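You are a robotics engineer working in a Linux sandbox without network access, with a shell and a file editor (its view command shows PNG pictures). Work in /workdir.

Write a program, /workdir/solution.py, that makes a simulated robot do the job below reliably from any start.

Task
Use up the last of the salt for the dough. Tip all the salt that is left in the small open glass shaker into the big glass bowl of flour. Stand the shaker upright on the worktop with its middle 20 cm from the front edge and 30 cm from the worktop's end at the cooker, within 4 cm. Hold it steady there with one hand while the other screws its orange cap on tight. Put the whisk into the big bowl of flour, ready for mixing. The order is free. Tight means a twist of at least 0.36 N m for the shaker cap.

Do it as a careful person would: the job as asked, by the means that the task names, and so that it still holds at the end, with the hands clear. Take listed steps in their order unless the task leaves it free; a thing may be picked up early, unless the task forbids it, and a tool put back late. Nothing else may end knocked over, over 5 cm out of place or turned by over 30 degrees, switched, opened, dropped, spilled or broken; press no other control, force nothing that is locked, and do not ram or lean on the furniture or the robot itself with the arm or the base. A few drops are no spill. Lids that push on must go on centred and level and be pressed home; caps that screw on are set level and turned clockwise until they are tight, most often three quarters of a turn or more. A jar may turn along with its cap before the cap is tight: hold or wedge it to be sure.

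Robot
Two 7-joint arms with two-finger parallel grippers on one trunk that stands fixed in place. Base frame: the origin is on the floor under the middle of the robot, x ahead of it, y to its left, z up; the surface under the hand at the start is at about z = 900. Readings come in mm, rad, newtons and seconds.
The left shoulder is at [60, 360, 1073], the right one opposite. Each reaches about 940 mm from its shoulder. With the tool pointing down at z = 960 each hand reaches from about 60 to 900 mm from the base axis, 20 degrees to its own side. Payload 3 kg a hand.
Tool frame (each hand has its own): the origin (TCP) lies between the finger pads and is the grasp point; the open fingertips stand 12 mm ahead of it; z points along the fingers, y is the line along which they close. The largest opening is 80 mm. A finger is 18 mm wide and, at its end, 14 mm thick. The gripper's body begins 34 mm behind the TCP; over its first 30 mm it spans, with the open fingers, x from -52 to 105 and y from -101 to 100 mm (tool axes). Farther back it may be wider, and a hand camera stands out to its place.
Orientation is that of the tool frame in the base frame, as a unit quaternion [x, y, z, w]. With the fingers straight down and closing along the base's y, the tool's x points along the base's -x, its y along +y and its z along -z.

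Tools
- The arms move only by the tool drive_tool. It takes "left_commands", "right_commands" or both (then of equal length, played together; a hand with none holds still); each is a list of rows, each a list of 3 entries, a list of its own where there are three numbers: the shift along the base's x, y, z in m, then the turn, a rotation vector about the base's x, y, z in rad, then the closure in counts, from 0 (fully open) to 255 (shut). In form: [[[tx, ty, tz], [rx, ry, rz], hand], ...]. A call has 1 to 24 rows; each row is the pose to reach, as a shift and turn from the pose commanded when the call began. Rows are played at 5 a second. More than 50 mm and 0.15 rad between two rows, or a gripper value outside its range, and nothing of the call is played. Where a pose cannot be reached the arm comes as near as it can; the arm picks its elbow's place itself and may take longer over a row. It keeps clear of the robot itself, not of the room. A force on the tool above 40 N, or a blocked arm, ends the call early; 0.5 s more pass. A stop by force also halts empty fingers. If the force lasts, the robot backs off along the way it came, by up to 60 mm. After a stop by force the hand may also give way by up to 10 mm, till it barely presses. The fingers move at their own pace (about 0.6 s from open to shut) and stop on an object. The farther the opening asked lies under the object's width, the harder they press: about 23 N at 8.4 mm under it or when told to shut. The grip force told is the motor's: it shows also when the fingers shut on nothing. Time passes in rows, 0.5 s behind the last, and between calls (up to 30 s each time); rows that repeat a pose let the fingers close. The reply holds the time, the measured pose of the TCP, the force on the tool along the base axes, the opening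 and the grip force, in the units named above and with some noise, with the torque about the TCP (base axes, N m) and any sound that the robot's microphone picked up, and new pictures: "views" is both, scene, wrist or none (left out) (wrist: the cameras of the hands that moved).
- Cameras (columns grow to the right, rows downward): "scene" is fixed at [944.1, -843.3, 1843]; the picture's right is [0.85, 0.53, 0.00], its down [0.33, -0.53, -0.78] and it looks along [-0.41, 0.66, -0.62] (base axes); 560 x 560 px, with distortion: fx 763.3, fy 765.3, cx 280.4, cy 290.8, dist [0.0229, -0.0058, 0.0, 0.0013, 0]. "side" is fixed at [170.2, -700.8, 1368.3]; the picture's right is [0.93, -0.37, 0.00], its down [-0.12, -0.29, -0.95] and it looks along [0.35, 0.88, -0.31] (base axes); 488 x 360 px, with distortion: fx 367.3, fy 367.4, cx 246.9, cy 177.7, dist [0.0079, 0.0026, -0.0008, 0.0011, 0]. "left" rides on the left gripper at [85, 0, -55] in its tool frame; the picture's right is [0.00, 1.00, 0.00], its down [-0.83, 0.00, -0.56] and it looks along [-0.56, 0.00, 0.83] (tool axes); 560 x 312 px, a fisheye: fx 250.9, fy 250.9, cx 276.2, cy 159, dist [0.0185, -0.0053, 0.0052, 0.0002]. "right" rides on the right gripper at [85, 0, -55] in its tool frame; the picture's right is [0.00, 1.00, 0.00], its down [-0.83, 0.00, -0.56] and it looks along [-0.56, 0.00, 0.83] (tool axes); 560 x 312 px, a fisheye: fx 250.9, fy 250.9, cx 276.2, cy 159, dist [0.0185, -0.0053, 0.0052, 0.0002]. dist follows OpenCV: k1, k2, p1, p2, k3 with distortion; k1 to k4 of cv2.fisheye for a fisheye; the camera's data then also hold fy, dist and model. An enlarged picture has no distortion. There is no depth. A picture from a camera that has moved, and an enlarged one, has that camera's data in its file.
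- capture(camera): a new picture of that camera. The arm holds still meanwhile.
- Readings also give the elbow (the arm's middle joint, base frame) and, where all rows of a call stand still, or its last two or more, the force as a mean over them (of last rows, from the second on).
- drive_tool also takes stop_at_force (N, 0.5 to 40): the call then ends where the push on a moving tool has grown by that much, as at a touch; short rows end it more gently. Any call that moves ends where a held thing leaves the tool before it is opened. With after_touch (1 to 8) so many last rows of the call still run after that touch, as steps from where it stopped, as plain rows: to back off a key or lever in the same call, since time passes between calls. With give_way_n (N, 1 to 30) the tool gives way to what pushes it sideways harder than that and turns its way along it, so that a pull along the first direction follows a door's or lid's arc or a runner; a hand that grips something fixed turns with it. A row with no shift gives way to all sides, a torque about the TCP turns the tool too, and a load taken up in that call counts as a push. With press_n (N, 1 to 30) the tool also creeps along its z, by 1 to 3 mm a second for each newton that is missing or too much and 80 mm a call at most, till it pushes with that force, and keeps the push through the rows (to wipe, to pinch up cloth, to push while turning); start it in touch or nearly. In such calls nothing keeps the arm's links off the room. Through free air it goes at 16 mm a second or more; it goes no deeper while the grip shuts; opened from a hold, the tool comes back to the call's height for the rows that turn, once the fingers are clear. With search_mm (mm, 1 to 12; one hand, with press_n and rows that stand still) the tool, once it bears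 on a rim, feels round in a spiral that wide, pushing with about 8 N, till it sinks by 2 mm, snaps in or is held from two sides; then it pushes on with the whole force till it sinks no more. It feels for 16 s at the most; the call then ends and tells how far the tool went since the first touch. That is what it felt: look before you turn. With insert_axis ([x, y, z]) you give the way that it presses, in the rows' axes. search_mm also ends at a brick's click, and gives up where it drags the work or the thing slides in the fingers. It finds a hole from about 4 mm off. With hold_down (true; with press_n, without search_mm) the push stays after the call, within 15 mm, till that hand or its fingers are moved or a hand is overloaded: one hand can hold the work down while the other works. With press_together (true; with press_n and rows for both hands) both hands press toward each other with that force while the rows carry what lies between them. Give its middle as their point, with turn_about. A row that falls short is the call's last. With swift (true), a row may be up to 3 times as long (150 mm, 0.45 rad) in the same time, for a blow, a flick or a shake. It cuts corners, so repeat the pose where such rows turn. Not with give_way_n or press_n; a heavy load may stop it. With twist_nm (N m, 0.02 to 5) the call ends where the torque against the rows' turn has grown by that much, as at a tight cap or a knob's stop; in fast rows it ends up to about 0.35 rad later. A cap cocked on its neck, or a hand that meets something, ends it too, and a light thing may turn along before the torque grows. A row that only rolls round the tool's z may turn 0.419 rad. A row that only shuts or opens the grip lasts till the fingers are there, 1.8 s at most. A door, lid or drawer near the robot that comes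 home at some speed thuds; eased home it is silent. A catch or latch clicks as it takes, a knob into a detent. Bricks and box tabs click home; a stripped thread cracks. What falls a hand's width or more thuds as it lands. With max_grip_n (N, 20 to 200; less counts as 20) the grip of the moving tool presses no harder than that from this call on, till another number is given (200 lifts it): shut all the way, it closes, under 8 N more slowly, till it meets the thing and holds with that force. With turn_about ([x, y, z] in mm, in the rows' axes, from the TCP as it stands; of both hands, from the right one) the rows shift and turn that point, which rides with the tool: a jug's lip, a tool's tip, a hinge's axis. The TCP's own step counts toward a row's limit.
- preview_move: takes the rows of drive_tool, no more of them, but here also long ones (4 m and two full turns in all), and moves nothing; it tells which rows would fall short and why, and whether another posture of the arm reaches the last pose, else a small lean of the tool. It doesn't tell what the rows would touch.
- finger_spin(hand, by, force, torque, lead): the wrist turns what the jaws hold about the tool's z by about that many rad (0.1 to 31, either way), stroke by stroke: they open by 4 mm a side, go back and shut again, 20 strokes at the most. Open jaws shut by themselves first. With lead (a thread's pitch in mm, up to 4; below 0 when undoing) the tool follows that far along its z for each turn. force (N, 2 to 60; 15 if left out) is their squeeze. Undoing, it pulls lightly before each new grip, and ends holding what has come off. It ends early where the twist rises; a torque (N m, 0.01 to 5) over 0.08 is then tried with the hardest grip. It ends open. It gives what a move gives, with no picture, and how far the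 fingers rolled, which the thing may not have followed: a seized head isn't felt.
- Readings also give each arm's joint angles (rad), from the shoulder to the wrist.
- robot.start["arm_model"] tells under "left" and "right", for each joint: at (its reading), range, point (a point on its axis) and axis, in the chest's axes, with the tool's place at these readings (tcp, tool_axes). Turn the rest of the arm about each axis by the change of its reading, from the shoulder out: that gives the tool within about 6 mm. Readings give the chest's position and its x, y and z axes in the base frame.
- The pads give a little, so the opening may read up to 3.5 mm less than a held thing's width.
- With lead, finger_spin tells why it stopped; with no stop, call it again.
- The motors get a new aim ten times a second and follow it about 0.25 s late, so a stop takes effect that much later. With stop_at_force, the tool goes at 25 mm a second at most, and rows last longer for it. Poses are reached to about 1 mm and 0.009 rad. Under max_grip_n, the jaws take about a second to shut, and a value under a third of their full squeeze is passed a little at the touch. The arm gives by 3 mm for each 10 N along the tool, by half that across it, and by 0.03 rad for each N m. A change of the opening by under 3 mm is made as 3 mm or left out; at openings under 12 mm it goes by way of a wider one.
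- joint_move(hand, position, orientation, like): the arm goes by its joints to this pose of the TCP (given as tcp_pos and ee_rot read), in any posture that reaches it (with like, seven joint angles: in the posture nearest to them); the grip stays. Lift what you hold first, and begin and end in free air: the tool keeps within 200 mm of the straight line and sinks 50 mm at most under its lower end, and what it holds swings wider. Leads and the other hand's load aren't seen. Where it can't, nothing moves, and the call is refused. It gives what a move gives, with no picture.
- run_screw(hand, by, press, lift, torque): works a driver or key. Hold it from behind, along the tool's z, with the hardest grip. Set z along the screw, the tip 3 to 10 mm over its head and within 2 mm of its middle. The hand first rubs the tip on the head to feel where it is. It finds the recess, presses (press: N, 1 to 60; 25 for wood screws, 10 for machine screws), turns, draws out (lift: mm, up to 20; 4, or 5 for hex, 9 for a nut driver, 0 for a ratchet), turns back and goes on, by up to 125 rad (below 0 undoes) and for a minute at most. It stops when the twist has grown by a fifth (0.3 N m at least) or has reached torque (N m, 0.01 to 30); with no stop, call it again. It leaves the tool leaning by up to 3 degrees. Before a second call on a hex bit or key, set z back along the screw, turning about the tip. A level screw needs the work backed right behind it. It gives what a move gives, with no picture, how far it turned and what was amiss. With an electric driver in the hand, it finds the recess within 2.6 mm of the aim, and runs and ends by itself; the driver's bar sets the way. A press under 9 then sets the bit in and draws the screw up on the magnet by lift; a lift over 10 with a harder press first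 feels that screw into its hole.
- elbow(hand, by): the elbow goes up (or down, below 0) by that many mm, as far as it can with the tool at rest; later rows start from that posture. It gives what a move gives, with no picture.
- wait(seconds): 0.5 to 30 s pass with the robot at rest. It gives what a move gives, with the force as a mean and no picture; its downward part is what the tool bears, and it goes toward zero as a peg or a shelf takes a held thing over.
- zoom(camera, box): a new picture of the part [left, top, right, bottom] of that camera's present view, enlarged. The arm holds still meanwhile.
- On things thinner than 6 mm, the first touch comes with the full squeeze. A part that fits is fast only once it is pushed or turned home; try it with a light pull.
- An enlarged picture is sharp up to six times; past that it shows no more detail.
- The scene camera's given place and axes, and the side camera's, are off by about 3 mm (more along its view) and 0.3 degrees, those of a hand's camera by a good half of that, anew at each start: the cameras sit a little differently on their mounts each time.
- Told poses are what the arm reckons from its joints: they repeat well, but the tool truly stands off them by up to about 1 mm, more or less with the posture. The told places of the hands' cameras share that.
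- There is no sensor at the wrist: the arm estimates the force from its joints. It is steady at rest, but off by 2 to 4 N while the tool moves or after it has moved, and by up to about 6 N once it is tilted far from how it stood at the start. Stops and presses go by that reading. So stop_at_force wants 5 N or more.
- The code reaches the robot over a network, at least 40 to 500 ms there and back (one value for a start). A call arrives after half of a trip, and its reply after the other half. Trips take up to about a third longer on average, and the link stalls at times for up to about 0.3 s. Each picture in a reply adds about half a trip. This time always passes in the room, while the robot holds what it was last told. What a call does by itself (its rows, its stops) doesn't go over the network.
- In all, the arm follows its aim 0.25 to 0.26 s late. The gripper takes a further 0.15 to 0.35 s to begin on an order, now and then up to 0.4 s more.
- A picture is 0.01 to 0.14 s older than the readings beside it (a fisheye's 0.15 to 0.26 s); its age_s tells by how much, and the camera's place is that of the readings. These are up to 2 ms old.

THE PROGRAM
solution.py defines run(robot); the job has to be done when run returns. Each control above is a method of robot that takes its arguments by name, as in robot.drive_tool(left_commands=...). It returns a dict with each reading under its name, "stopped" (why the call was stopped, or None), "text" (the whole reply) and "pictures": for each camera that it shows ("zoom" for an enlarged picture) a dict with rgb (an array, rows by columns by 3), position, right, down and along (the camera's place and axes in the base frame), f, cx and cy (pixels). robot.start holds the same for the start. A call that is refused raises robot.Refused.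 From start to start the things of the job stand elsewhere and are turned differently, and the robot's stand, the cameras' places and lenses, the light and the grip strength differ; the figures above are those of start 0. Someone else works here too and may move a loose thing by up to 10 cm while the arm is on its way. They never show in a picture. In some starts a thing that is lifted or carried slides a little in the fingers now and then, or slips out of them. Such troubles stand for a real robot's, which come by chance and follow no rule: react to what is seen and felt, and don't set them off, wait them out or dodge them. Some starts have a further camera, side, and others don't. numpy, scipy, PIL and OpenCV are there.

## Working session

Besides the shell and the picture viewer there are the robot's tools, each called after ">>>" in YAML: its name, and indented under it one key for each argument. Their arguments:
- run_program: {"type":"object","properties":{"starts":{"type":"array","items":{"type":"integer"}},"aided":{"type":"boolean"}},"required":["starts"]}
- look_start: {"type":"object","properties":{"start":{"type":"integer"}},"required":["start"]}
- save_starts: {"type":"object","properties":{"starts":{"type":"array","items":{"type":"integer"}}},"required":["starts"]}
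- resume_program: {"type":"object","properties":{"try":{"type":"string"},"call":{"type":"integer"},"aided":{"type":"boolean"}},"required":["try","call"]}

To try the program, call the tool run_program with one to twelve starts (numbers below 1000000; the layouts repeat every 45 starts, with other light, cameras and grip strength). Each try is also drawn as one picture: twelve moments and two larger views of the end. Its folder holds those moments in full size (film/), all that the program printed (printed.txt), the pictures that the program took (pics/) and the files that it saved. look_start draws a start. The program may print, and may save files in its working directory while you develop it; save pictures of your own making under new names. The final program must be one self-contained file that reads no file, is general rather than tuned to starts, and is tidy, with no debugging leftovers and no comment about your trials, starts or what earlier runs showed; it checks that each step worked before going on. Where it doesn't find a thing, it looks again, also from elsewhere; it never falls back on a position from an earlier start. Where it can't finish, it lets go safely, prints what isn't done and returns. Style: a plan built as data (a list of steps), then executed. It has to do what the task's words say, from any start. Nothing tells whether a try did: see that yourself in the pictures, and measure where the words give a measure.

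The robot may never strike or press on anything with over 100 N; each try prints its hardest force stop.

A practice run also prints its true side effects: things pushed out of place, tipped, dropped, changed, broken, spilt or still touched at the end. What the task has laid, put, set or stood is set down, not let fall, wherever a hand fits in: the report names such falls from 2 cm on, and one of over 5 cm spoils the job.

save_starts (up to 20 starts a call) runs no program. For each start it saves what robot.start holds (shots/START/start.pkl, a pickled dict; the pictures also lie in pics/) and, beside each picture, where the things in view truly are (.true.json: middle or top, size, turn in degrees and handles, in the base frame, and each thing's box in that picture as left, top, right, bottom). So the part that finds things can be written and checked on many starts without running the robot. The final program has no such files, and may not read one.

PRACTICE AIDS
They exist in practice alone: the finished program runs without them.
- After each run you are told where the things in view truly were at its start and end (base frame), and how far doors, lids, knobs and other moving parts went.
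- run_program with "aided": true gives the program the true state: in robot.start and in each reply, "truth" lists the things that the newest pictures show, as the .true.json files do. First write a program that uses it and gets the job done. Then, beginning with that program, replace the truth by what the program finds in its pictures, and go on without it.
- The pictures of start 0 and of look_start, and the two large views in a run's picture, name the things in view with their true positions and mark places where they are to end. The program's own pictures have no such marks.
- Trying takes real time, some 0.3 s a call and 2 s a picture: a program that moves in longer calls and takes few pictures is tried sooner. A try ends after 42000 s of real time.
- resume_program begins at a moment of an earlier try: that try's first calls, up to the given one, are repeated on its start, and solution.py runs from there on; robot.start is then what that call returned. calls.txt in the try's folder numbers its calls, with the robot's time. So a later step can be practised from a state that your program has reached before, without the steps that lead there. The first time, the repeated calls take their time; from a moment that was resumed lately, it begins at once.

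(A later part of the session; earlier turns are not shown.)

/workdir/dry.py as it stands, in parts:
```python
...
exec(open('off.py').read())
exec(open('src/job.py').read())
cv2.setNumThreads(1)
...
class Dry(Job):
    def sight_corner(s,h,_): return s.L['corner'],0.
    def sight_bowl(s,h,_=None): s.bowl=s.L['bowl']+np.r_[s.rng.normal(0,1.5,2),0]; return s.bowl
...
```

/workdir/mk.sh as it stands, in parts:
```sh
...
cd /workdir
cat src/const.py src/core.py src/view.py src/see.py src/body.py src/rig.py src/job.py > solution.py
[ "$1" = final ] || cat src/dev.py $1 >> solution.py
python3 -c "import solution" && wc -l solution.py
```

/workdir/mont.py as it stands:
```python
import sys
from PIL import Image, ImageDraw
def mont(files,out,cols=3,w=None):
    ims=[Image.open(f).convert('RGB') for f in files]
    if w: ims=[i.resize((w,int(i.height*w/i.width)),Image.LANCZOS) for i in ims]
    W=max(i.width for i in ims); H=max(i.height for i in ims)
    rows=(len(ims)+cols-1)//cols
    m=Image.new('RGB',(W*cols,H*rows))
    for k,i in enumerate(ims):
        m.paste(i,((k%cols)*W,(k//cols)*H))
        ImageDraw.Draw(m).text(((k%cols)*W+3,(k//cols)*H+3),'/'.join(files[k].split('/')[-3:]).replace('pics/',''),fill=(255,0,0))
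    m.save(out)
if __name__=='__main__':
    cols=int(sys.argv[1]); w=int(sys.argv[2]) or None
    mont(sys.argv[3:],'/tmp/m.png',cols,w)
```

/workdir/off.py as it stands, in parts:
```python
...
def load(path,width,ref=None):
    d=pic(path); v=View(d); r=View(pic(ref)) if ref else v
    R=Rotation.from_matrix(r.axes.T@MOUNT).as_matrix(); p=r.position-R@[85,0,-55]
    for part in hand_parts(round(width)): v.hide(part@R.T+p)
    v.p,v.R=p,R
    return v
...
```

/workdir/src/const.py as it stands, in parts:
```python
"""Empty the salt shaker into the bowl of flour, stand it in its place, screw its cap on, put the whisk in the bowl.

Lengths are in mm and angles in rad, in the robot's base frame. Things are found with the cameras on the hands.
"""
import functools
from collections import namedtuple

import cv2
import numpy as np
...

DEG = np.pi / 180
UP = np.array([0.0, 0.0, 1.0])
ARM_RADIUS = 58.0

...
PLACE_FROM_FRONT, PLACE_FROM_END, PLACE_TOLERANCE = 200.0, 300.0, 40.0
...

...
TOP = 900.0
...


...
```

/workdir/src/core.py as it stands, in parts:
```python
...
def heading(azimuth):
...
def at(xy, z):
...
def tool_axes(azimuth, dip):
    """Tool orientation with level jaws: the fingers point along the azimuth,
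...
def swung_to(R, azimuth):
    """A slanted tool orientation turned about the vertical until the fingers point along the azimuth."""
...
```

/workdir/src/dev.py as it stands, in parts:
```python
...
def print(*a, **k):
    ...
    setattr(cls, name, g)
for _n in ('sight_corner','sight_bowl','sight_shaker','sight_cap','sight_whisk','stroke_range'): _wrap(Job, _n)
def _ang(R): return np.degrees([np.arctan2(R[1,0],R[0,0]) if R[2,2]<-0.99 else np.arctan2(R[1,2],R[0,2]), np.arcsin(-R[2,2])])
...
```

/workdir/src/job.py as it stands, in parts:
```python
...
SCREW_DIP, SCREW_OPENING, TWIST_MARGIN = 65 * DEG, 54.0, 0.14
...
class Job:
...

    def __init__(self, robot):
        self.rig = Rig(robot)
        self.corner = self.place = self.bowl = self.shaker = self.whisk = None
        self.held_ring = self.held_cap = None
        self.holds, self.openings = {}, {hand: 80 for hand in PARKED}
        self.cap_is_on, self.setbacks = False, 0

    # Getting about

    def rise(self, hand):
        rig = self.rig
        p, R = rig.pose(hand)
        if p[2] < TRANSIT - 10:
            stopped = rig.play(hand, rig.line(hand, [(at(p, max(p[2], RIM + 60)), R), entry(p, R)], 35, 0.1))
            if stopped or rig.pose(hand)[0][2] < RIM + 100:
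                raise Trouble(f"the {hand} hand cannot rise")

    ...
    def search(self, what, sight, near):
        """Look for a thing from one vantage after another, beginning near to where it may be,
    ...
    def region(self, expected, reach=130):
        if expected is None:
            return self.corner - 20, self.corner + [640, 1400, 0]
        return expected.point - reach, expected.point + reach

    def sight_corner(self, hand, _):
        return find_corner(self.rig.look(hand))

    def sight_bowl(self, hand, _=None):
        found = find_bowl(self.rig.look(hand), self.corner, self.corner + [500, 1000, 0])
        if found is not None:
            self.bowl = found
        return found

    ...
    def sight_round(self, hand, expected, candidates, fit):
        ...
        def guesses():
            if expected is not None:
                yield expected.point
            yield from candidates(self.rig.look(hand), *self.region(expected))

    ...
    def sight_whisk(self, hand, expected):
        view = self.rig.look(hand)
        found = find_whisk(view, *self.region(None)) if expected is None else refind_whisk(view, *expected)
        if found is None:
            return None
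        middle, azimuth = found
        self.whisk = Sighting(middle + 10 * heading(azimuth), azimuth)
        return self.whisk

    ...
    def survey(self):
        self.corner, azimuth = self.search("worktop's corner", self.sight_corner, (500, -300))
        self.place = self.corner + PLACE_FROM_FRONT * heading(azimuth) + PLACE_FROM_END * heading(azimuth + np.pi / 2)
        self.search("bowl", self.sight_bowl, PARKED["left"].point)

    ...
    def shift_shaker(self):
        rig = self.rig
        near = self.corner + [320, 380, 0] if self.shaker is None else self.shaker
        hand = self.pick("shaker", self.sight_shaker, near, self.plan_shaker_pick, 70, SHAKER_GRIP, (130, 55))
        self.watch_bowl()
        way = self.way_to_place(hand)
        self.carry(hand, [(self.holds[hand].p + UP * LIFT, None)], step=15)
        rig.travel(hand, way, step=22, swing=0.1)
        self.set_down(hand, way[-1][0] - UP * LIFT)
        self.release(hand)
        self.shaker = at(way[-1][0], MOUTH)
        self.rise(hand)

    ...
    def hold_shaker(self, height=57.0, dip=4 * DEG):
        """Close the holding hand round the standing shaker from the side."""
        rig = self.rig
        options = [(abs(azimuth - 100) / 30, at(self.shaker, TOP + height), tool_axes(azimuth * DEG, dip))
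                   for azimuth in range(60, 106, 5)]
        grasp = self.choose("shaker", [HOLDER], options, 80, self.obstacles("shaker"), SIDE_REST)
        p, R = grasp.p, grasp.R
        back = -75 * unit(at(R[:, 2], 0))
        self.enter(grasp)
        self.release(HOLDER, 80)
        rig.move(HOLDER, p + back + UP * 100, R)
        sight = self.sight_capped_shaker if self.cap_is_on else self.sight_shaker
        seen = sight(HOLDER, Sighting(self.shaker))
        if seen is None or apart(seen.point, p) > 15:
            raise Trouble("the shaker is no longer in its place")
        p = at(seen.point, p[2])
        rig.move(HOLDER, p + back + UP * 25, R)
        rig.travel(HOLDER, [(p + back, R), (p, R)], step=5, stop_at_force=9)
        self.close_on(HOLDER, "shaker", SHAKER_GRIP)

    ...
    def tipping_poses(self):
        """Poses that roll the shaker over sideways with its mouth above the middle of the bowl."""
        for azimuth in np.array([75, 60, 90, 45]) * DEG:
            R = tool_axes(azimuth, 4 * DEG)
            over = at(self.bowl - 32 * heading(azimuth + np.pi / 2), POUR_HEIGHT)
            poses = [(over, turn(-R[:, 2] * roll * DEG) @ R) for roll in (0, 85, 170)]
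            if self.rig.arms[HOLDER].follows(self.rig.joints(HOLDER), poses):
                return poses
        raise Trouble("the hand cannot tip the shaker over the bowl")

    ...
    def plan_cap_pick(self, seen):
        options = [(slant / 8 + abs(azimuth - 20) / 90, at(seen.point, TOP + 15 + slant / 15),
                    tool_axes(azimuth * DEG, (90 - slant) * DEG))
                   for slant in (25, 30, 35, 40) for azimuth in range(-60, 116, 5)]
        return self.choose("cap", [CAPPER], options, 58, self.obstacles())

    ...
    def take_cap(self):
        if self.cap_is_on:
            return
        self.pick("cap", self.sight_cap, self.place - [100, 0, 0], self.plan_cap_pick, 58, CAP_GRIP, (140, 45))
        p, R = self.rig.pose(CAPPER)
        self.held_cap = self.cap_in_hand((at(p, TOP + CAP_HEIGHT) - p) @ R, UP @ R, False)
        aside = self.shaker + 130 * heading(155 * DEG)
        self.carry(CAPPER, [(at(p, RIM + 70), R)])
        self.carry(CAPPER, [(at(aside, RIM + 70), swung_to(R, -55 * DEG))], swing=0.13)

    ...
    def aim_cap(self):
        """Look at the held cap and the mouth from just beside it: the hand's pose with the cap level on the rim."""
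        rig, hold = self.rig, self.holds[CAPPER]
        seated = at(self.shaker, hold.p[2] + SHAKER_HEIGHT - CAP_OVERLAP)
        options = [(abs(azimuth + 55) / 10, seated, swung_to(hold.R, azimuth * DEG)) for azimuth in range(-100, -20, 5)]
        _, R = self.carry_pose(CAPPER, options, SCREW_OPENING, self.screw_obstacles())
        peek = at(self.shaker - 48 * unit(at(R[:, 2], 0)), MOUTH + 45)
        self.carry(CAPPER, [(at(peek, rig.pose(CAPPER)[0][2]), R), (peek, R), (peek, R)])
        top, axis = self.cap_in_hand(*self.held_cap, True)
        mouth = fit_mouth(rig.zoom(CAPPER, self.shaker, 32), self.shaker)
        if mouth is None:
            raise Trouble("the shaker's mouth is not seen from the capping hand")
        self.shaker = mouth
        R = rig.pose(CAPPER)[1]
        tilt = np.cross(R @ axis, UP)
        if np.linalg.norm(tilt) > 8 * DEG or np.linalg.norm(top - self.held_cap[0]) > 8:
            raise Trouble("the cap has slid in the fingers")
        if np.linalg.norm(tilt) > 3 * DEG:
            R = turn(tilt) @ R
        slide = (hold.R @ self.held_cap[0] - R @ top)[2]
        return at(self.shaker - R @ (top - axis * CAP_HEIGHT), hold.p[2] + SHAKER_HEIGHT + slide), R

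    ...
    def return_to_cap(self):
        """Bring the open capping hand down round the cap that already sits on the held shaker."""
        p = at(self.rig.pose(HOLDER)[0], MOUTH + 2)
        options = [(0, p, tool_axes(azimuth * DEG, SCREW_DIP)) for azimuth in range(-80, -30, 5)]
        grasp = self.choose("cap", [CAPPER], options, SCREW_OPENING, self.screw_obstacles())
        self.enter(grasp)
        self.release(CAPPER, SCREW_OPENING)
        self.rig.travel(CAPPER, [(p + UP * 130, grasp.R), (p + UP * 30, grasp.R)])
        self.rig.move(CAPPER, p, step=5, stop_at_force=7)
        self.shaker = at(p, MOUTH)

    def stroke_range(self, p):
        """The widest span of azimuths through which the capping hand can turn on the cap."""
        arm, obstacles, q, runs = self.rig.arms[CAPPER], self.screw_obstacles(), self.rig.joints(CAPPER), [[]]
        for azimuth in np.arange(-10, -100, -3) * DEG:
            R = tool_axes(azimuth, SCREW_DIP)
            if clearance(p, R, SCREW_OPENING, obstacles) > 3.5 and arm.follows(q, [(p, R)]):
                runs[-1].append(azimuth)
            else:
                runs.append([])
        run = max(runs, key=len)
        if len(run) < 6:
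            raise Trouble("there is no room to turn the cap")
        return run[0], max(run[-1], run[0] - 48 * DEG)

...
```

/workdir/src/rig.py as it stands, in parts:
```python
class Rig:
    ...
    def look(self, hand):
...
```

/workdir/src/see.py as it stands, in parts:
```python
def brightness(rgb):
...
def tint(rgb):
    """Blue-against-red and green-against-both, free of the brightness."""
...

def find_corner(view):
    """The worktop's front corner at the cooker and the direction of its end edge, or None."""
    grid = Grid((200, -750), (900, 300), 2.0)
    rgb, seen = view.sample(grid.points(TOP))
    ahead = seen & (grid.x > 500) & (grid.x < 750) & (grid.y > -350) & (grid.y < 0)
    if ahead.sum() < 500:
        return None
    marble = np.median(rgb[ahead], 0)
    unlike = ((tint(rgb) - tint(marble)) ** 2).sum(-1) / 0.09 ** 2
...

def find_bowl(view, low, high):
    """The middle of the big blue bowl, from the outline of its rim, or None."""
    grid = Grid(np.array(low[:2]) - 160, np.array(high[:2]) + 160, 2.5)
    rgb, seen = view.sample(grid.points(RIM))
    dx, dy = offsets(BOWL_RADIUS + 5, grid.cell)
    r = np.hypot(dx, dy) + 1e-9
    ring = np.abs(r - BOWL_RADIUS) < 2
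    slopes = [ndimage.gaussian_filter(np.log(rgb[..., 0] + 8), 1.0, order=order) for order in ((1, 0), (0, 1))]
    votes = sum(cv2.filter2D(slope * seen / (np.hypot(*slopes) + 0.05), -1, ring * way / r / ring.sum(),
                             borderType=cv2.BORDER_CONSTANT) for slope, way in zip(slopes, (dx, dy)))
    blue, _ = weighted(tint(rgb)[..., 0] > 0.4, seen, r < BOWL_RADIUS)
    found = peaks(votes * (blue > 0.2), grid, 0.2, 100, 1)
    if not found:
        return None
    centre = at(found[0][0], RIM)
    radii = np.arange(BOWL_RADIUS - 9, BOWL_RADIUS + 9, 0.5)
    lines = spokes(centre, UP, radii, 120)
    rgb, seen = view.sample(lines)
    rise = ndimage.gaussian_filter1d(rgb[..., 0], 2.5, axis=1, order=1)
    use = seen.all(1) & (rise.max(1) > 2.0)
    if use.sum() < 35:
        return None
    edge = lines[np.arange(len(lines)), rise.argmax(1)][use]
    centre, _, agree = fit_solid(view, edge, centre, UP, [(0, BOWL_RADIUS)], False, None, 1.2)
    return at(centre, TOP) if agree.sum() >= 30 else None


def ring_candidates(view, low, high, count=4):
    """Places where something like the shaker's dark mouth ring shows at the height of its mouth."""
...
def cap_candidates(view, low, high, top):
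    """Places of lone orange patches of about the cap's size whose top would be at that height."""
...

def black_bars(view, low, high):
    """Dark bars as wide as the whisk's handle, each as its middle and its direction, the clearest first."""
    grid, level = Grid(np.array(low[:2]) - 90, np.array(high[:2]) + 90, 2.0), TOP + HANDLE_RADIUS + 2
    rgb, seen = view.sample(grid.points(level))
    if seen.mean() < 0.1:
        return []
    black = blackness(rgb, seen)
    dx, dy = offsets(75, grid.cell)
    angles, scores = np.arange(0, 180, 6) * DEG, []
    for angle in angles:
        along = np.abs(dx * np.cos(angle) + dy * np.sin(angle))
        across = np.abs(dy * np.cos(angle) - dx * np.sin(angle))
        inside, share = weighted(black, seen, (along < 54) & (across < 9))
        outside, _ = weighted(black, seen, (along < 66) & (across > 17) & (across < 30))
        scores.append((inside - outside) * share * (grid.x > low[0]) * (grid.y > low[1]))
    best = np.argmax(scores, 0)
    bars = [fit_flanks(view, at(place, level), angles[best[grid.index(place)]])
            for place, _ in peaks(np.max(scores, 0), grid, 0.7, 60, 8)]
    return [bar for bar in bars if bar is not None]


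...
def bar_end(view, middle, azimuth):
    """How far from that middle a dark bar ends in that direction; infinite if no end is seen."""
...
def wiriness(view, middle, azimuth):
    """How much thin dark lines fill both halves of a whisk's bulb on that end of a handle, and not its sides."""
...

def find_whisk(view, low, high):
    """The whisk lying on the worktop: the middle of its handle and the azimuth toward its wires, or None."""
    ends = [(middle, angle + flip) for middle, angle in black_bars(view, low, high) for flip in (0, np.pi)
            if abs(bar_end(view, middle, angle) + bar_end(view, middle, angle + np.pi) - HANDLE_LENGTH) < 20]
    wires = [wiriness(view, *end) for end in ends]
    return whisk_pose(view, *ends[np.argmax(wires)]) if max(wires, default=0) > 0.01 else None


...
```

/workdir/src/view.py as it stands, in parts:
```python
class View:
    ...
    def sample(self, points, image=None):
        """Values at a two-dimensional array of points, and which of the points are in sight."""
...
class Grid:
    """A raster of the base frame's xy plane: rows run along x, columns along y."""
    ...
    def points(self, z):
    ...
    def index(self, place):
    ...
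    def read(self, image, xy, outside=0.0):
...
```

```bash
cd /workdir && cat > t_lay.py <<'E'
import glob,json,numpy as np
for s in list(range(45))+[84,129]:
    T={}
    for f in glob.glob(f'shots/{s}/pics/*.true.json'):
        for t in json.load(open(f))['things']: T[t['name']]=t
    w=T.get('worktop front')
    if s==39: 
        for k,t in T.items(): print('   ',k,{a:b for a,b in t.items() if a not in('name','box')})
    g=lambda n:(np.round(T[n]['centre'][:2]).astype(int).tolist() if n in T else None)
    print(s,w and (w['top'][:2],w.get('yaw')),'b',g('glass mixing bowl'),'s',g('salt shaker'),'c',g('shaker cap'),'w',g('whisk'),T['whisk'].get('yaw') if 'whisk' in T else None)
E
python3 t_lay.py; python3 mont.py 2 640 shots/39/pics/000_scene.png shots/39/pics/000_side.png shots/39/pics/000_left.png shots/39/pics/000_right.png runs/034_start39/pics/005_right.png runs/034_start39/pics/019_left.png
```

```text
0 ([475.0, 300.0], -90.0) b [454, 34] s [738, -44] c None w [445, 413] 154.0
1 ([525.0, 300.0], -90.0) b [590, 70] s [727, -159] c None w [559, 451] -40.0
2 ([525.0, 350.0], -90.0) b [494, 160] s [703, 35] c [480, -100] w [491, 435] 35.0
3 ([475.0, 300.0], -90.0) b [448, 70] s [751, -160] c [430, -150] w [400, 420] -103.0
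4 ([525.0, 300.0], -90.0) b [525, 53] s [835, -86] c None w [507, 314] 5.0
5 ([525.0, 250.0], -90.0) b [590, 20] s [684, -260] c [480, -200] w [500, 396] -160.0
6 ([575.0, 300.0], -90.0) b [573, 80] s [784, -104] c [530, -150] w [589, 426] -110.0
7 ([475.0, 300.0], -90.0) b [540, 70] s [819, 6] c [430, -150] w [442, 463] 47.0
8 ([475.0, 300.0], -90.0) b [540, 70] s [745, -157] c None w [568, 471] 80.0
9 ([525.0, 250.0], -90.0) b [496, 32] s [725, -208] c [480, -200] w [577, 391] 72.0
10 ([525.0, 250.0], -90.0) b [590, 20] s [746, -226] c [480, -200] w [575, 321] 83.0
11 ([475.0, 300.0], -90.0) b [540, 70] s [711, -17] c [430, -150] w [490, 485] 13.0
12 ([525.0, 250.0], -90.0) b [590, 20] s [714, -162] c None w [511, 339] 30.0
13 ([475.0, 300.0], -90.0) b [448, 50] s [642, -210] c [430, -150] w [550, 509] -89.0
14 ([575.0, 350.0], -90.0) b [549, 102] s [805, 96] c [530, -100] w [595, 503] -118.0
15 ([525.0, 300.0], -90.0) b [590, 70] s [869, -104] c [480, -150] w [520, 361] 91.0
16 ([525.0, 300.0], -90.0) b [505, 98] s [851, -74] c [480, -150] w [544, 439] 27.0
17 ([475.0, 350.0], -90.0) b [540, 120] s [762, 42] c None w [490, 404] -95.0
18 ([525.0, 300.0], -90.0) b [590, 70] s [826, -29] c [480, -150] w [515, 459] 35.0
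19 ([525.0, 350.0], -90.0) b [495, 100] s [790, -110] c [480, -100] w [535, 530] 43.0
20 ([525.0, 350.0], -90.0) b [590, 120] s [829, 43] c None w [501, 462] 37.0
21 ([525.0, 300.0], -90.0) b [507, 47] s [787, -93] c None w [482, 403] 110.0
22 ([525.0, 350.0], -90.0) b [590, 120] s [707, -73] c [480, -100] w [537, 425] -14.0
23 ([475.0, 300.0], -90.0) b [455, 120] s [617, -65] c None w [463, 400] 134.0
24 ([475.0, 300.0], -90.0) b [540, 70] s [655, -150] c None w [486, 290] 0.0
25 ([575.0, 350.0], -90.0) b [542, 183] s [783, -120] c None w [528, 544] -99.0
26 ([475.0, 300.0], -90.0) b [540, 70] s [656, -116] c None w [530, 492] 65.0
27 ([525.0, 300.0], -90.0) b [590, 70] s [770, -19] c None w [511, 498] -132.0
28 ([525.0, 350.0], -90.0) b [515, 101] s [808, 58] c [480, -100] w [509, 520] 168.0
29 ([525.0, 300.0], -90.0) b [590, 70] s [841, -53] c None w [615, 415] -89.0
30 ([475.0, 300.0], -90.0) b [540, 70] s [770, -74] c None w [419, 474] -96.0
31 ([475.0, 300.0], -90.0) b [540, 70] s [759, 48] c [430, -150] w [514, 362] 110.0
32 ([575.0, 250.0], -90.0) b [640, 20] s [825, -86] c None w [561, 320] -164.0
33 ([475.0, 250.0], -90.0) b [468, 50] s [648, -183] c [430, -200] w [451, 389] -33.0
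34 ([475.0, 300.0], -90.0) b [540, 70] s [754, -156] c [430, -150] w [464, 518] 178.0
35 ([475.0, 250.0], -90.0) b [540, 20] s [799, -127] c [430, -200] w [458, 291] 23.0
36 ([475.0, 300.0], -90.0) b [540, 70] s [763, -162] c [430, -150] w [471, 404] 135.0
37 ([525.0, 300.0], -90.0) b [590, 70] s [909, -15] c [480, -150] w [506, 480] -30.0
38 ([525.0, 300.0], -90.0) b [525, 82] s [723, -111] c [480, -150] w [533, 375] 90.0
    salt shaker {'centre': [904.0, -292.0, 949.0], 'size': [44.0, 44.0, 98.0], 'yaw': 144.0, 'tilt': 0, 'foot_top_z': [900.0, 998.0]}
    glass mixing bowl {'centre': [750.0, -14.0, 959.0], 'size': [261.0, 261.0, 118.0], 'yaw': -135.0, 'tilt': 0, 'foot_top_z': [900.0, 1018.0]}
    worktop front {'top': [866.0, 194.0, 900.0], 'size': [1100.0, 230.0], 'yaw': -135.0}
    whisk {'centre': [862.0, 302.0, 922.0], 'size': [273.0, 65.0, 61.0], 'yaw': -122.0, 'tilt': 5, 'foot_top_z': [881.0, 963.0]}
    butter chunk {'centre': [712.0, -507.0, 921.0], 'corners': [[729.0, -515.0, 937.0], [727.0, -493.0, 931.0], [689.0, -499.0, 928.0], [695.0, -523.0, 931.0]], 'top_z': 940.0}
39 ([866.0, 194.0], -135.0) b [750, -14] s [904, -292] c None w [862, 302] -122.0
40 ([525.0, 300.0], -90.0) b [489, 80] s [664, -154] c [480, -150] w [485, 473] 85.0
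41 ([525.0, 300.0], -90.0) b [590, 70] s [828, 42] c [480, -150] w [525, 443] 36.0
42 ([475.0, 300.0], -90.0) b [540, 70] s [854, -10] c [430, -150] w [469, 363] -120.0
43 ([475.0, 350.0], -90.0) b [540, 120] s [604, -69] c [430, -100] w [464, 409] 115.0
44 ([525.0, 350.0], -90.0) b [503, 157] s [834, 13] c None w [520, 503] -66.0
84 ([866.0, 194.0], -135.0) b [750, -14] s [904, -292] c None w [862, 302] -122.0
129 ([866.0, 194.0], -135.0) b [750, -14] s [904, -292] c [516, -92] w [862, 302] -122.0
```

View /tmp/m.png

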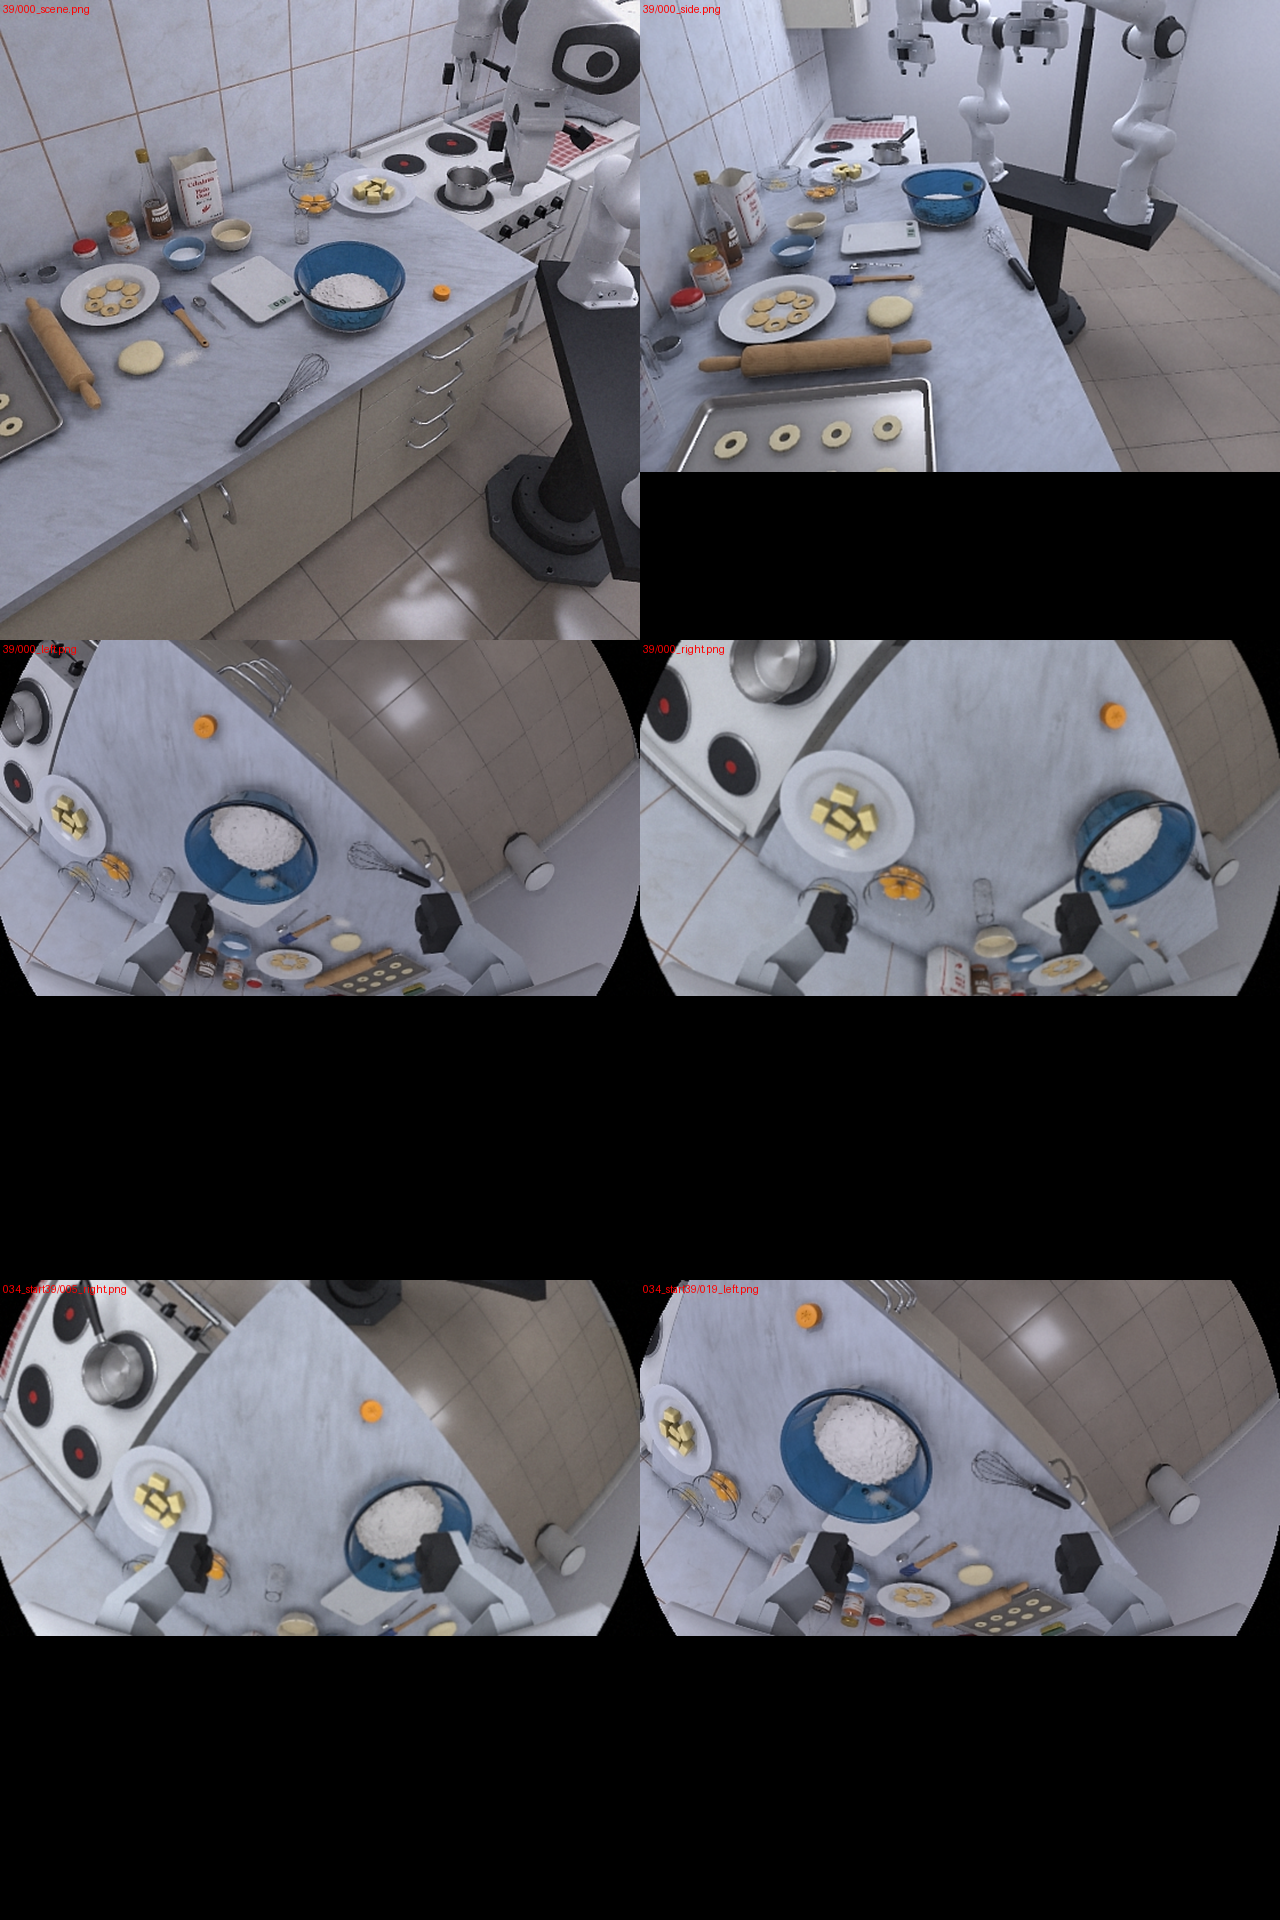

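```bash
cd /workdir && cp -r src src_bak_034 && python3 - <<'E'
import re
s=open('src/see.py').read()
a=s.index('def find_corner(view):'); b=s.index('def find_bowl(')
new='''def find_worktop(view):
    """The worktop from its front edge and its end at the cooker, or None."""
    grid = Grid((100, -800), (1000, 500), 2.0)
    rgb, seen = view.sample(grid.points(TOP))
    ahead = seen & (grid.x > 500) & (grid.x < 750) & (grid.y > -350) & (grid.y < 0)
    if ahead.sum() < 500:
        return None
    marble = np.median(rgb[ahead], 0)
    unlike = ((tint(rgb) - tint(marble)) ** 2).sum(-1) / 0.09 ** 2
    unlike += ((brightness(rgb) - brightness(marble)) / 0.3) ** 2
    like = np.where(seen, np.exp(-unlike), np.nan)

    def best_step(origin, along, across, span, shifts):
        """The line where the marble begins: the length over which it does, and the line's shift."""
        lines = origin + shifts[:, None, None] * across + span[:, None] * along
        step = grid.read(like, lines + 5 * across, np.nan) - grid.read(like, lines - 5 * across, np.nan)
        length = ndimage.gaussian_filter1d(np.nansum(step, 1), 2.0) * (span[1] - span[0])
        return length.max(), shifts[length.argmax()]

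    def best_front(angles, shifts):
        return max((*best_step(np.zeros(3), heading(angle + np.pi / 2), heading(angle), np.arange(-500, 700, 8.0),
                               shifts), angle) for angle in angles)

    _, shift, angle = best_front(np.arange(-60, 61, 1.5) * DEG, np.arange(200, 650, 3.0))
    length, shift, angle = best_front(angle + np.arange(-2, 2.1, 0.25) * DEG, shift + np.arange(-30, 30.0))
    back, left = heading(angle), heading(angle + np.pi / 2)
    end_length, end_shift = best_step(shift * back, back, left, np.arange(10, 200, 3.0), np.arange(-750, 250, 1.0))
    if length < 175 or end_length < 57:
        return None
    return Worktop(at(shift * back + end_shift * left, TOP), angle)


'''
open('src/see.py','w').write(s[:a]+new+s[b:])
v=open('src/view.py').read()
v+='''

class Worktop:
    """The worktop's frame: its front corner at the cooker and the azimuth from its front edge toward the wall."""

    def __init__(self, corner, azimuth):
        self.corner, self.azimuth = corner, azimuth

    def bearing(self, degrees):
        """The azimuth that lies so far to the left of the way toward the wall."""
        return self.azimuth + degrees * DEG

    def point(self, from_front, from_end):
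        return self.corner + from_front * heading(self.bearing(0)) + from_end * heading(self.bearing(90))

    def bears(self, point):
        return all((point - self.corner) @ heading(self.bearing(degrees)) > -20 for degrees in (0, 90))

    def bounds(self, depth, length):
        """The box, along the base's axes, round the part of the worktop next to its corner."""
        corners = [self.point(from_front, from_end) for from_front in (-20, depth) for from_end in (-20, length)]
        return np.min(corners, 0), np.minimum(np.max(corners, 0), FARTHEST)
'''
open('src/view.py','w').write(v)
c=open('src/const.py').read()
c=c.replace('ARM_RADIUS = 58.0','ARM_RADIUS, FARTHEST = 58.0, 1100.0')
open('src/const.py','w').write(c)
E
cat > t_corner.py <<'E'
exec(open('off.py').read())
exec(open('src_bak_034/see.py').read().split('def find_corner')[1].split('def find_bowl')[0].join(['def find_corner','']))
def truth(s):
    for f in glob.glob(f'shots/{s%45}/pics/*.true.json'):
        for t in json.load(open(f))['things']:
            if t['name']=='worktop front':
                az=(t['yaw']+90)*DEG; return at(t['top'],900)-125*heading(az)-750*heading(az+np.pi/2),az
files=[]
for d in sorted(glob.glob('runs/03[024]_start*')+glob.glob('runs/02[89]_start*')):
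    s=int(d.split('start')[1]); ps=sorted(glob.glob(d+'/pics/*_right.png')+glob.glob(d+'/pics/*_left.png'))
    ps=[p for p in ps if int(os.path.basename(p)[:3])>2]
    files+=[(s,p) for p in (ps[:9] if s==39 else [p for p in ps if 'right' in p][:1])]
for s,p in files:
    v=load(p,80); c,az=truth(s); t=time.time(); w=find_worktop(v); t=time.time()-t; o=find_corner(v)
    T=Worktop(c,az).point(200,300)
    print(p[5:],np.round(v.p),w and (np.round(w.point(200,300)-T,1)[:2],round(np.degrees(w.azimuth-az),2)),'old',o and np.round(Worktop(*o).point(200,300)-T,1)[:2],f'{t:.1f}s')
E
python3 t_corner.py
```

```text
028_start45/pics/005_right.png [ 498. -201. 1374.] (array([-0.4,  2.4]), np.float64(0.25)) old [-1.  2.] 0.7s
028_start46/pics/005_right.png [ 499. -201. 1373.] (array([-3.,  0.]), np.float64(0.0)) old [-3.  0.] 0.3s
028_start48/pics/005_right.png [ 499. -201. 1373.] (array([ 3., -4.]), np.float64(0.0)) old [ 2.7 -4.8] 0.9s
028_start49/pics/005_right.png [ 498. -201. 1374.] (array([-2.,  1.]), np.float64(0.0)) old [-2.  1.] 0.8s
028_start51/pics/005_right.png [ 498. -200. 1374.] (array([-1.3, -1.2]), np.float64(0.25)) old [-2. -1.] 0.7s
028_start52/pics/005_right.png [ 497. -200. 1373.] (array([-3.3,  0.4]), np.float64(0.25)) old [-4.  0.] 0.3s
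028_start53/pics/005_right.png [ 498. -200. 1374.] (array([-3.,  1.]), np.float64(0.0)) old [-3.  1.] 0.5s
028_start54/pics/005_right.png [ 498. -200. 1374.] (array([-3.,  0.]), np.float64(0.0)) old [-3.  0.] 0.4s
028_start56/pics/005_right.png [ 498. -200. 1373.] (array([-3., -1.]), np.float64(0.0)) old [-3. -1.] 0.7s
028_start57/pics/005_right.png [ 498. -200. 1374.] (array([0.1, 0.4]), np.float64(-0.25)) old [-0.7  0.8] 0.5s
028_start58/pics/005_right.png [ 498. -200. 1374.] (array([ 0.3, -3.4]), np.float64(-0.25)) old [ 0. -3.] 0.6s
028_start59/pics/005_right.png [ 497. -200. 1373.] (array([-2.,  0.]), np.float64(0.0)) old [-3.  0.] 0.9s
029_start61/pics/005_right.png [ 498. -200. 1374.] (array([-4., -3.]), np.float64(0.0)) old [-4. -3.] 0.7s
029_start62/pics/005_right.png [ 499. -200. 1373.] (array([ 3.6, -1.4]), np.float64(-0.25)) old [ 4. -1.] 0.3s
029_start63/pics/005_right.png [ 498. -200. 1373.] (array([-3.,  0.]), np.float64(0.0)) old [-3.  0.] 0.3s
029_start64/pics/005_right.png [ 498. -200. 1374.] (array([0., 3.]), np.float64(0.0)) old [0. 3.] 0.7s
029_start65/pics/005_right.png [ 498. -200. 1374.] (array([-3.,  1.]), np.float64(0.0)) old [-3.  1.] 0.8s
029_start66/pics/005_right.png [ 499. -200. 1374.] (array([2., 2.]), np.float64(0.0)) old [2. 2.] 0.9s
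029_start67/pics/005_right.png [ 499. -201. 1373.] (array([-2., -1.]), np.float64(0.0)) old [-2. -1.] 1.3s
029_start68/pics/005_right.png [ 498. -199. 1373.] (array([0., 0.]), np.float64(0.0)) old [0. 0.] 0.8s
029_start69/pics/005_right.png [ 498. -201. 1374.] (array([2., 1.]), np.float64(0.0)) old [2. 1.] 1.1s
029_start70/pics/005_right.png [ 497. -199. 1374.] (array([-2., -3.]), np.float64(0.0)) old [-2. -3.] 1.0s
029_start71/pics/005_right.png [ 498. -200. 1373.] (array([-3., -3.]), np.float64(0.0)) old [-3. -3.] 1.0s
029_start90/pics/005_right.png [ 498. -200. 1373.] (array([ 0., -1.]), np.float64(0.0)) old [ 1. -1.] 0.6s
030_start1358/pics/005_right.png [ 498. -199. 1374.] (array([-1.7, -0.4]), np.float64(-0.25)) old [-1.3 -0.8] 0.4s
030_start2269/pics/005_right.png [ 498. -200. 1374.] (array([-2., -1.]), np.float64(0.0)) old [-1. -1.] 0.6s
030_start3177/pics/005_right.png [ 498. -200. 1373.] (array([-1.7, -0.6]), np.float64(-0.25)) old [-1.  0.] 0.4s
032_start30/pics/005_right.png [ 498. -200. 1373.] (array([-3., -2.]), np.float64(0.0)) old [-3. -2.] 0.3s
032_start31/pics/005_right.png [ 498. -200. 1374.] (array([-5.7, -5.4]), np.float64(-0.25)) old [-6.3 -5.8] 0.3s
032_start32/pics/005_right.png [ 498. -201. 1374.] (array([ 1., -1.]), np.float64(0.0)) old [ 1. -1.] 0.3s
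032_start33/pics/005_right.png [ 498. -201. 1374.] (array([-2., -3.]), np.float64(0.0)) old [-2. -3.] 0.3s
032_start34/pics/005_right.png [ 497. -200. 1375.] (array([-1., -2.]), np.float64(0.0)) old [-1. -2.] 0.5s
032_start35/pics/005_right.png [ 498. -200. 1373.] (array([-0.9,  3.6]), np.float64(-0.25)) old [0. 4.] 0.5s
032_start36/pics/005_right.png [ 497. -200. 1373.] (array([-4.,  1.]), np.float64(0.0)) old [-4.  1.] 0.3s
032_start37/pics/005_right.png [ 498. -200. 1373.] (array([-0.7, -1.6]), np.float64(-0.25)) old [ 0. -1.] 0.6s
034_start38/pics/005_right.png [ 498. -201. 1373.] (array([-2.7, -0.6]), np.float64(-0.25)) old [-2.  0.] 0.9s
034_start39/pics/005_right.png [ 498. -200. 1373.] (array([-0.5, -1.7]), np.float64(0.0)) old None 0.3s
034_start39/pics/008_right.png [ 600. -290. 1290.] None old None 0.3s
034_start39/pics/010_right.png [ 401. -279. 1374.] (array([-1.9, -1.7]), np.float64(0.0)) old None 0.3s
034_start39/pics/013_right.png [ 580. -110. 1318.] None old None 0.3s
034_start39/pics/015_right.png [ 480.  -19. 1288.] (array([-1.9,  1.2]), np.float64(0.0)) old None 0.3s
034_start39/pics/019_left.png [ 579.  150. 1321.] None old None 0.5s
034_start39/pics/021_left.png [ 479.  330. 1376.] (array([-1.9,  1.2]), np.float64(0.0)) old None 0.6s
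034_start39/pics/024_left.png [ 419.  480. 1351.] (array([-2. ,  2.1]), np.float64(-0.25)) old None 0.4s
034_start39/pics/026_left.png [ 559.  500. 1301.] None old None 0.5s
034_start40/pics/005_right.png [ 499. -200. 1373.] (array([-2., -2.]), np.float64(0.0)) old [-2. -2.] 0.3s
034_start41/pics/005_right.png [ 498. -201. 1373.] (array([-0.3, -4.2]), np.float64(-0.5)) old [-0.3 -4.2] 0.4s
034_start42/pics/005_right.png [ 499. -201. 1373.] (array([ 1.3, -3.4]), np.float64(-0.25)) old [ 0.7 -3.8] 0.3s
034_start43/pics/005_right.png [ 499. -200. 1374.] (array([-2.6, -1.6]), np.float64(0.25)) old [-3. -2.] 0.3s
034_start44/pics/005_right.png [ 498. -200. 1373.] (array([ 2., -1.]), np.float64(0.0)) old [ 3. -1.] 0.3s
```

```bash
cd /workdir && python3 - <<'E'
s=open('src/job.py').read()
def rep(a,b,n=1):
    global s
    assert s.count(a)==n,(a,s.count(a))
    s=s.replace(a,b)
rep("self.corner = self.place = self.bowl","self.worktop = self.place = self.bowl")
rep("return self.corner - 20, self.corner + [640, 1400, 0]","return self.worktop.bounds(640, 1400)")
rep('''    def sight_corner(self, hand, _):
        return find_corner(self.rig.look(hand))''','''    def sight_worktop(self, hand, _):
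        return find_worktop(self.rig.look(hand))''')
rep("find_bowl(self.rig.look(hand), self.corner, self.corner + [500, 1000, 0])","find_bowl(self.rig.look(hand), *self.worktop.bounds(500, 1000))")
rep("            yield from candidates(self.rig.look(hand), *self.region(expected))","            yield from filter(self.worktop.bears, candidates(self.rig.look(hand), *self.region(expected)))")
rep("found = find_whisk(view, *self.region(None)) if expected is None","found = find_whisk(view, self.worktop) if expected is None")
rep('''        self.corner, azimuth = self.search("worktop's corner", self.sight_corner, (500, -300))
        self.place = self.corner + PLACE_FROM_FRONT * heading(azimuth) + PLACE_FROM_END * heading(azimuth + np.pi / 2)
''','''        self.worktop = self.search("worktop's corner", self.sight_worktop, (500, -300))
        self.place = self.worktop.point(PLACE_FROM_FRONT, PLACE_FROM_END)
''')
rep("near = self.corner + [320, 380, 0] if","near = self.worktop.point(320, 380) if")
rep('''        options = [(abs(azimuth - 100) / 30, at(self.shaker, TOP + height), tool_axes(azimuth * DEG, dip))
                   for azimuth in range(60, 106, 5)]''','''        options = [(abs(angle - 100) / 30, at(self.shaker, TOP + height), tool_axes(self.bearing(angle), dip))
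                   for angle in range(60, 106, 5)]''')
rep("for azimuth in np.array([75, 60, 90, 45]) * DEG:","for azimuth in map(self.bearing, (75, 60, 90, 45)):")
rep('''        options = [(slant / 8 + abs(azimuth - 20) / 90, at(seen.point, TOP + 15 + slant / 15),
                    tool_axes(azimuth * DEG, (90 - slant) * DEG))
                   for slant in (25, 30, 35, 40) for azimuth in range(-60, 116, 5)]''','''        options = [(lean / 8 + abs(angle - 20) / 90, at(seen.point, TOP + 15 + lean / 15),
                    tool_axes(self.bearing(angle), (90 - lean) * DEG))
                   for lean in (25, 30, 35, 40) for angle in range(-60, 116, 5)]''')
rep("self.place - [100, 0, 0], self.plan_cap_pick","self.worktop.point(100, 300), self.plan_cap_pick")
rep("heading(155 * DEG)","heading(self.bearing(155))")
rep("swung_to(R, -55 * DEG)","swung_to(R, self.bearing(-55))")
rep('''        options = [(abs(azimuth + 55) / 10, seated, swung_to(hold.R, azimuth * DEG)) for azimuth in range(-100, -20, 5)]''',
'''        options = [(abs(angle + 55) / 10, seated, swung_to(hold.R, self.bearing(angle)))
                   for angle in range(-100, -20, 5)]''')
rep("options = [(0, p, tool_axes(azimuth * DEG, SCREW_DIP)) for azimuth in range(-80, -30, 5)]","options = [(0, p, tool_axes(self.bearing(angle), SCREW_DIP)) for angle in range(-80, -30, 5)]")
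rep("for azimuth in np.arange(-10, -100, -3) * DEG:","for azimuth in map(self.bearing, range(-10, -100, -3)):")
rep('''    # Getting about
''','''    def bearing(self, degrees):
        return self.worktop.bearing(degrees)

    # Getting about
''')
open('src/job.py','w').write(s)
s=open('src/see.py').read()
rep('''def black_bars(view, low, high):''','''def black_bars(view, low, high):''')
rep('''def find_whisk(view, low, high):
    """The whisk lying on the worktop: the middle of its handle and the azimuth toward its wires, or None."""
    ends = [(middle, angle + flip) for middle, angle in black_bars(view, low, high) for flip in (0, np.pi)
''','''def find_whisk(view, worktop):
    """The whisk lying on the worktop: the middle of its handle and the azimuth toward its wires, or None."""
    bars = [bar for bar in black_bars(view, *worktop.bounds(640, 1400)) if worktop.bears(bar[0])]
    ends = [(middle, angle + flip) for middle, angle in bars for flip in (0, np.pi)
''')
open('src/see.py','w').write(s)
s=open('src/dev.py').read(); rep("'sight_corner'","'sight_worktop'"); open('src/dev.py','w').write(s)
s=open('dry.py').read(); rep("def sight_corner(s,h,_): return s.L['corner'],0.","def sight_worktop(s,h,_): return Worktop(s.L['corner'],s.L.get('az',0.))"); open('dry.py','w').write(s)
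E
cat > t_39.py <<'E'
exec(open('off.py').read())
W=Worktop(np.array([247.,-248,900]),-45*DEG)
ps=sorted(glob.glob('runs/034_start39/pics/*_right.png')+glob.glob('runs/034_start39/pics/*_left.png'))[4:13]
az=-122*DEG; print('true handle mid',np.array([862,302,914])-79*heading(az),W.bounds(640,1400))
for p in ps:
    v=load(p,80); t=time.time()
    print(p[-13:],np.round(v.p),'bowl',find_bowl(v,*W.bounds(500,1000)),f'{time.time()-t:.1f}')
    t=time.time();print('   ring',[np.round(c[:2]) for c in ring_candidates(v,*W.bounds(640,1400))],f'{time.time()-t:.1f}')
    t=time.time();print('   cap',[np.round(c[:2]) for c in cap_candidates(v,*W.bounds(640,1400),921.5)],f'{time.time()-t:.1f}')
    t=time.time();bars=black_bars(v,*W.bounds(640,1400));print('   bars',[(np.round(m[:2]),round(np.degrees(a)),round(min(999,bar_end(v,m,a)+bar_end(v,m,a+np.pi))),round(wiriness(v,m,a),3),round(wiriness(v,m,a+np.pi),3)) for m,a in bars],f'{time.time()-t:.1f}')
    print('   whisk',find_whisk(v,W))
E
python3 t_39.py
```

```text
true handle mid [903.86 369.   914.  ] (array([ 218.72, -714.69,  900.  ]), array([1100.  ,  756.09,  900.  ]))
005_right.png [ 498. -200. 1373.] bowl [743.14 -16.82 900.  ] 0.1
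   ring [array([ 902., -294.]), array([ 679., -502.]), array([ 350., -378.]), array([ 237., -643.])] 1.5
   cap [array([514., -94.])] 0.2
   bars [(array([900., 366.]), 59, 76, np.float64(-0.002), np.float64(0.028)), (array([ 477., -588.]), 115, 104, np.float64(-0.005), np.float64(-0.001))] 3.1
   whisk None
008_right.png [ 600. -290. 1290.] bowl [743.71 -21.93 900.  ] 0.1
   ring [array([ 683., -505.]), array([ 901., -294.]), array([ 701., -526.]), array([ 517., -137.])] 1.3
   cap [array([514., -94.])] 0.2
   bars [(array([898., 362.]), 57, 999, np.float64(-0.002), np.float64(0.012))] 3.2
   whisk None
010_right.png [ 401. -279. 1374.] bowl [741.4  -18.17 900.  ] 0.1
   ring [array([ 244., -217.]), array([ 248., -488.]), array([ 902., -293.]), array([ 232., -649.])] 1.3
   cap [array([514., -94.])] 0.2
   bars [(array([896., 360.]), 59, 999, np.float64(-0.003), np.float64(0.021)), (array([ 271., -690.]), 21, 140, np.float64(-0.012), np.float64(-0.001)), (array([ 461., -579.]), 121, 103, np.float64(-0.003), np.float64(-0.0))] 3.1
   whisk None
013_right.png [ 580. -110. 1318.] bowl [743.05 -15.38 900.  ] 0.1
   ring [array([ 901., -293.]), array([ 685., -480.]), array([ 783., -404.]), array([ 738., -128.])] 2.1
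   cap [array([516., -94.])] 0.2
   bars [(array([898., 362.]), 59, 79, np.float64(-0.001), np.float64(0.033)), (array([ 460., -542.]), 138, 104, np.float64(0.0), np.float64(-0.003))] 3.9
   whisk None
015_right.png [ 480.  -19. 1288.] bowl [741.92 -14.38 900.  ] 0.1
   ring [array([ 656., -478.]), array([ 687., -484.]), array([ 350., -299.]), array([ 351., -347.])] 1.4
   cap [array([516., -94.])] 0.2
   bars [(array([ 344., -571.]), 80, 87, np.float64(-0.003), np.float64(0.0)), (array([ 472., -562.]), 115, 99, np.float64(-0.006), np.float64(-0.003))] 3.1
   whisk None
/019_left.png [ 579.  150. 1321.] bowl [745.62 -14.51 900.  ] 0.2
   ring [array([ 904., -296.]), array([ 672., -452.]), array([499.,  76.]), array([763.,  95.])] 1.5
   cap [array([516., -95.]), array([ 916., -502.])] 0.2
   bars [(array([906., 370.]), 60, 95, np.float64(-0.001), np.float64(0.039))] 3.3
   whisk None
/021_left.png [ 479.  330. 1376.] bowl [745.03 -12.1  900.  ] 0.1
   ring [array([ 350., -249.]), array([ 664., -443.]), array([ 904., -295.]), array([ 308., -291.])] 1.8
   cap [array([516., -94.]), array([ 873., -460.])] 0.2
   bars [(array([905., 367.]), 61, 104, np.float64(-0.002), np.float64(0.007)), (array([ 428., -502.]), 156, 88, np.float64(-0.004), np.float64(-0.002)), (array([ 476., -544.]), 120, 93, np.float64(-0.008), np.float64(0.0))] 3.3
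   whisk None
/024_left.png [ 419.  480. 1351.] bowl [745.06 -10.45 900.  ] 0.1
   ring [array([ 903., -292.]), array([294., 355.]), array([255., 356.]), array([486.,   9.])] 1.3
   cap [array([516., -94.]), array([ 873., -478.])] 0.2
   bars [] 2.8
   whisk None
/026_left.png [ 559.  500. 1301.] bowl [745.51  -9.   900.  ] 0.1
   ring [array([830.,  91.]), array([ 902., -289.]), array([814.,  67.]), array([400., 379.])] 1.3
   cap [array([516., -92.]), array([ 906., -454.])] 0.2
   bars [(array([906., 369.]), 62, 113, np.float64(-0.003), np.float64(0.0))] 2.8
   whisk None
```

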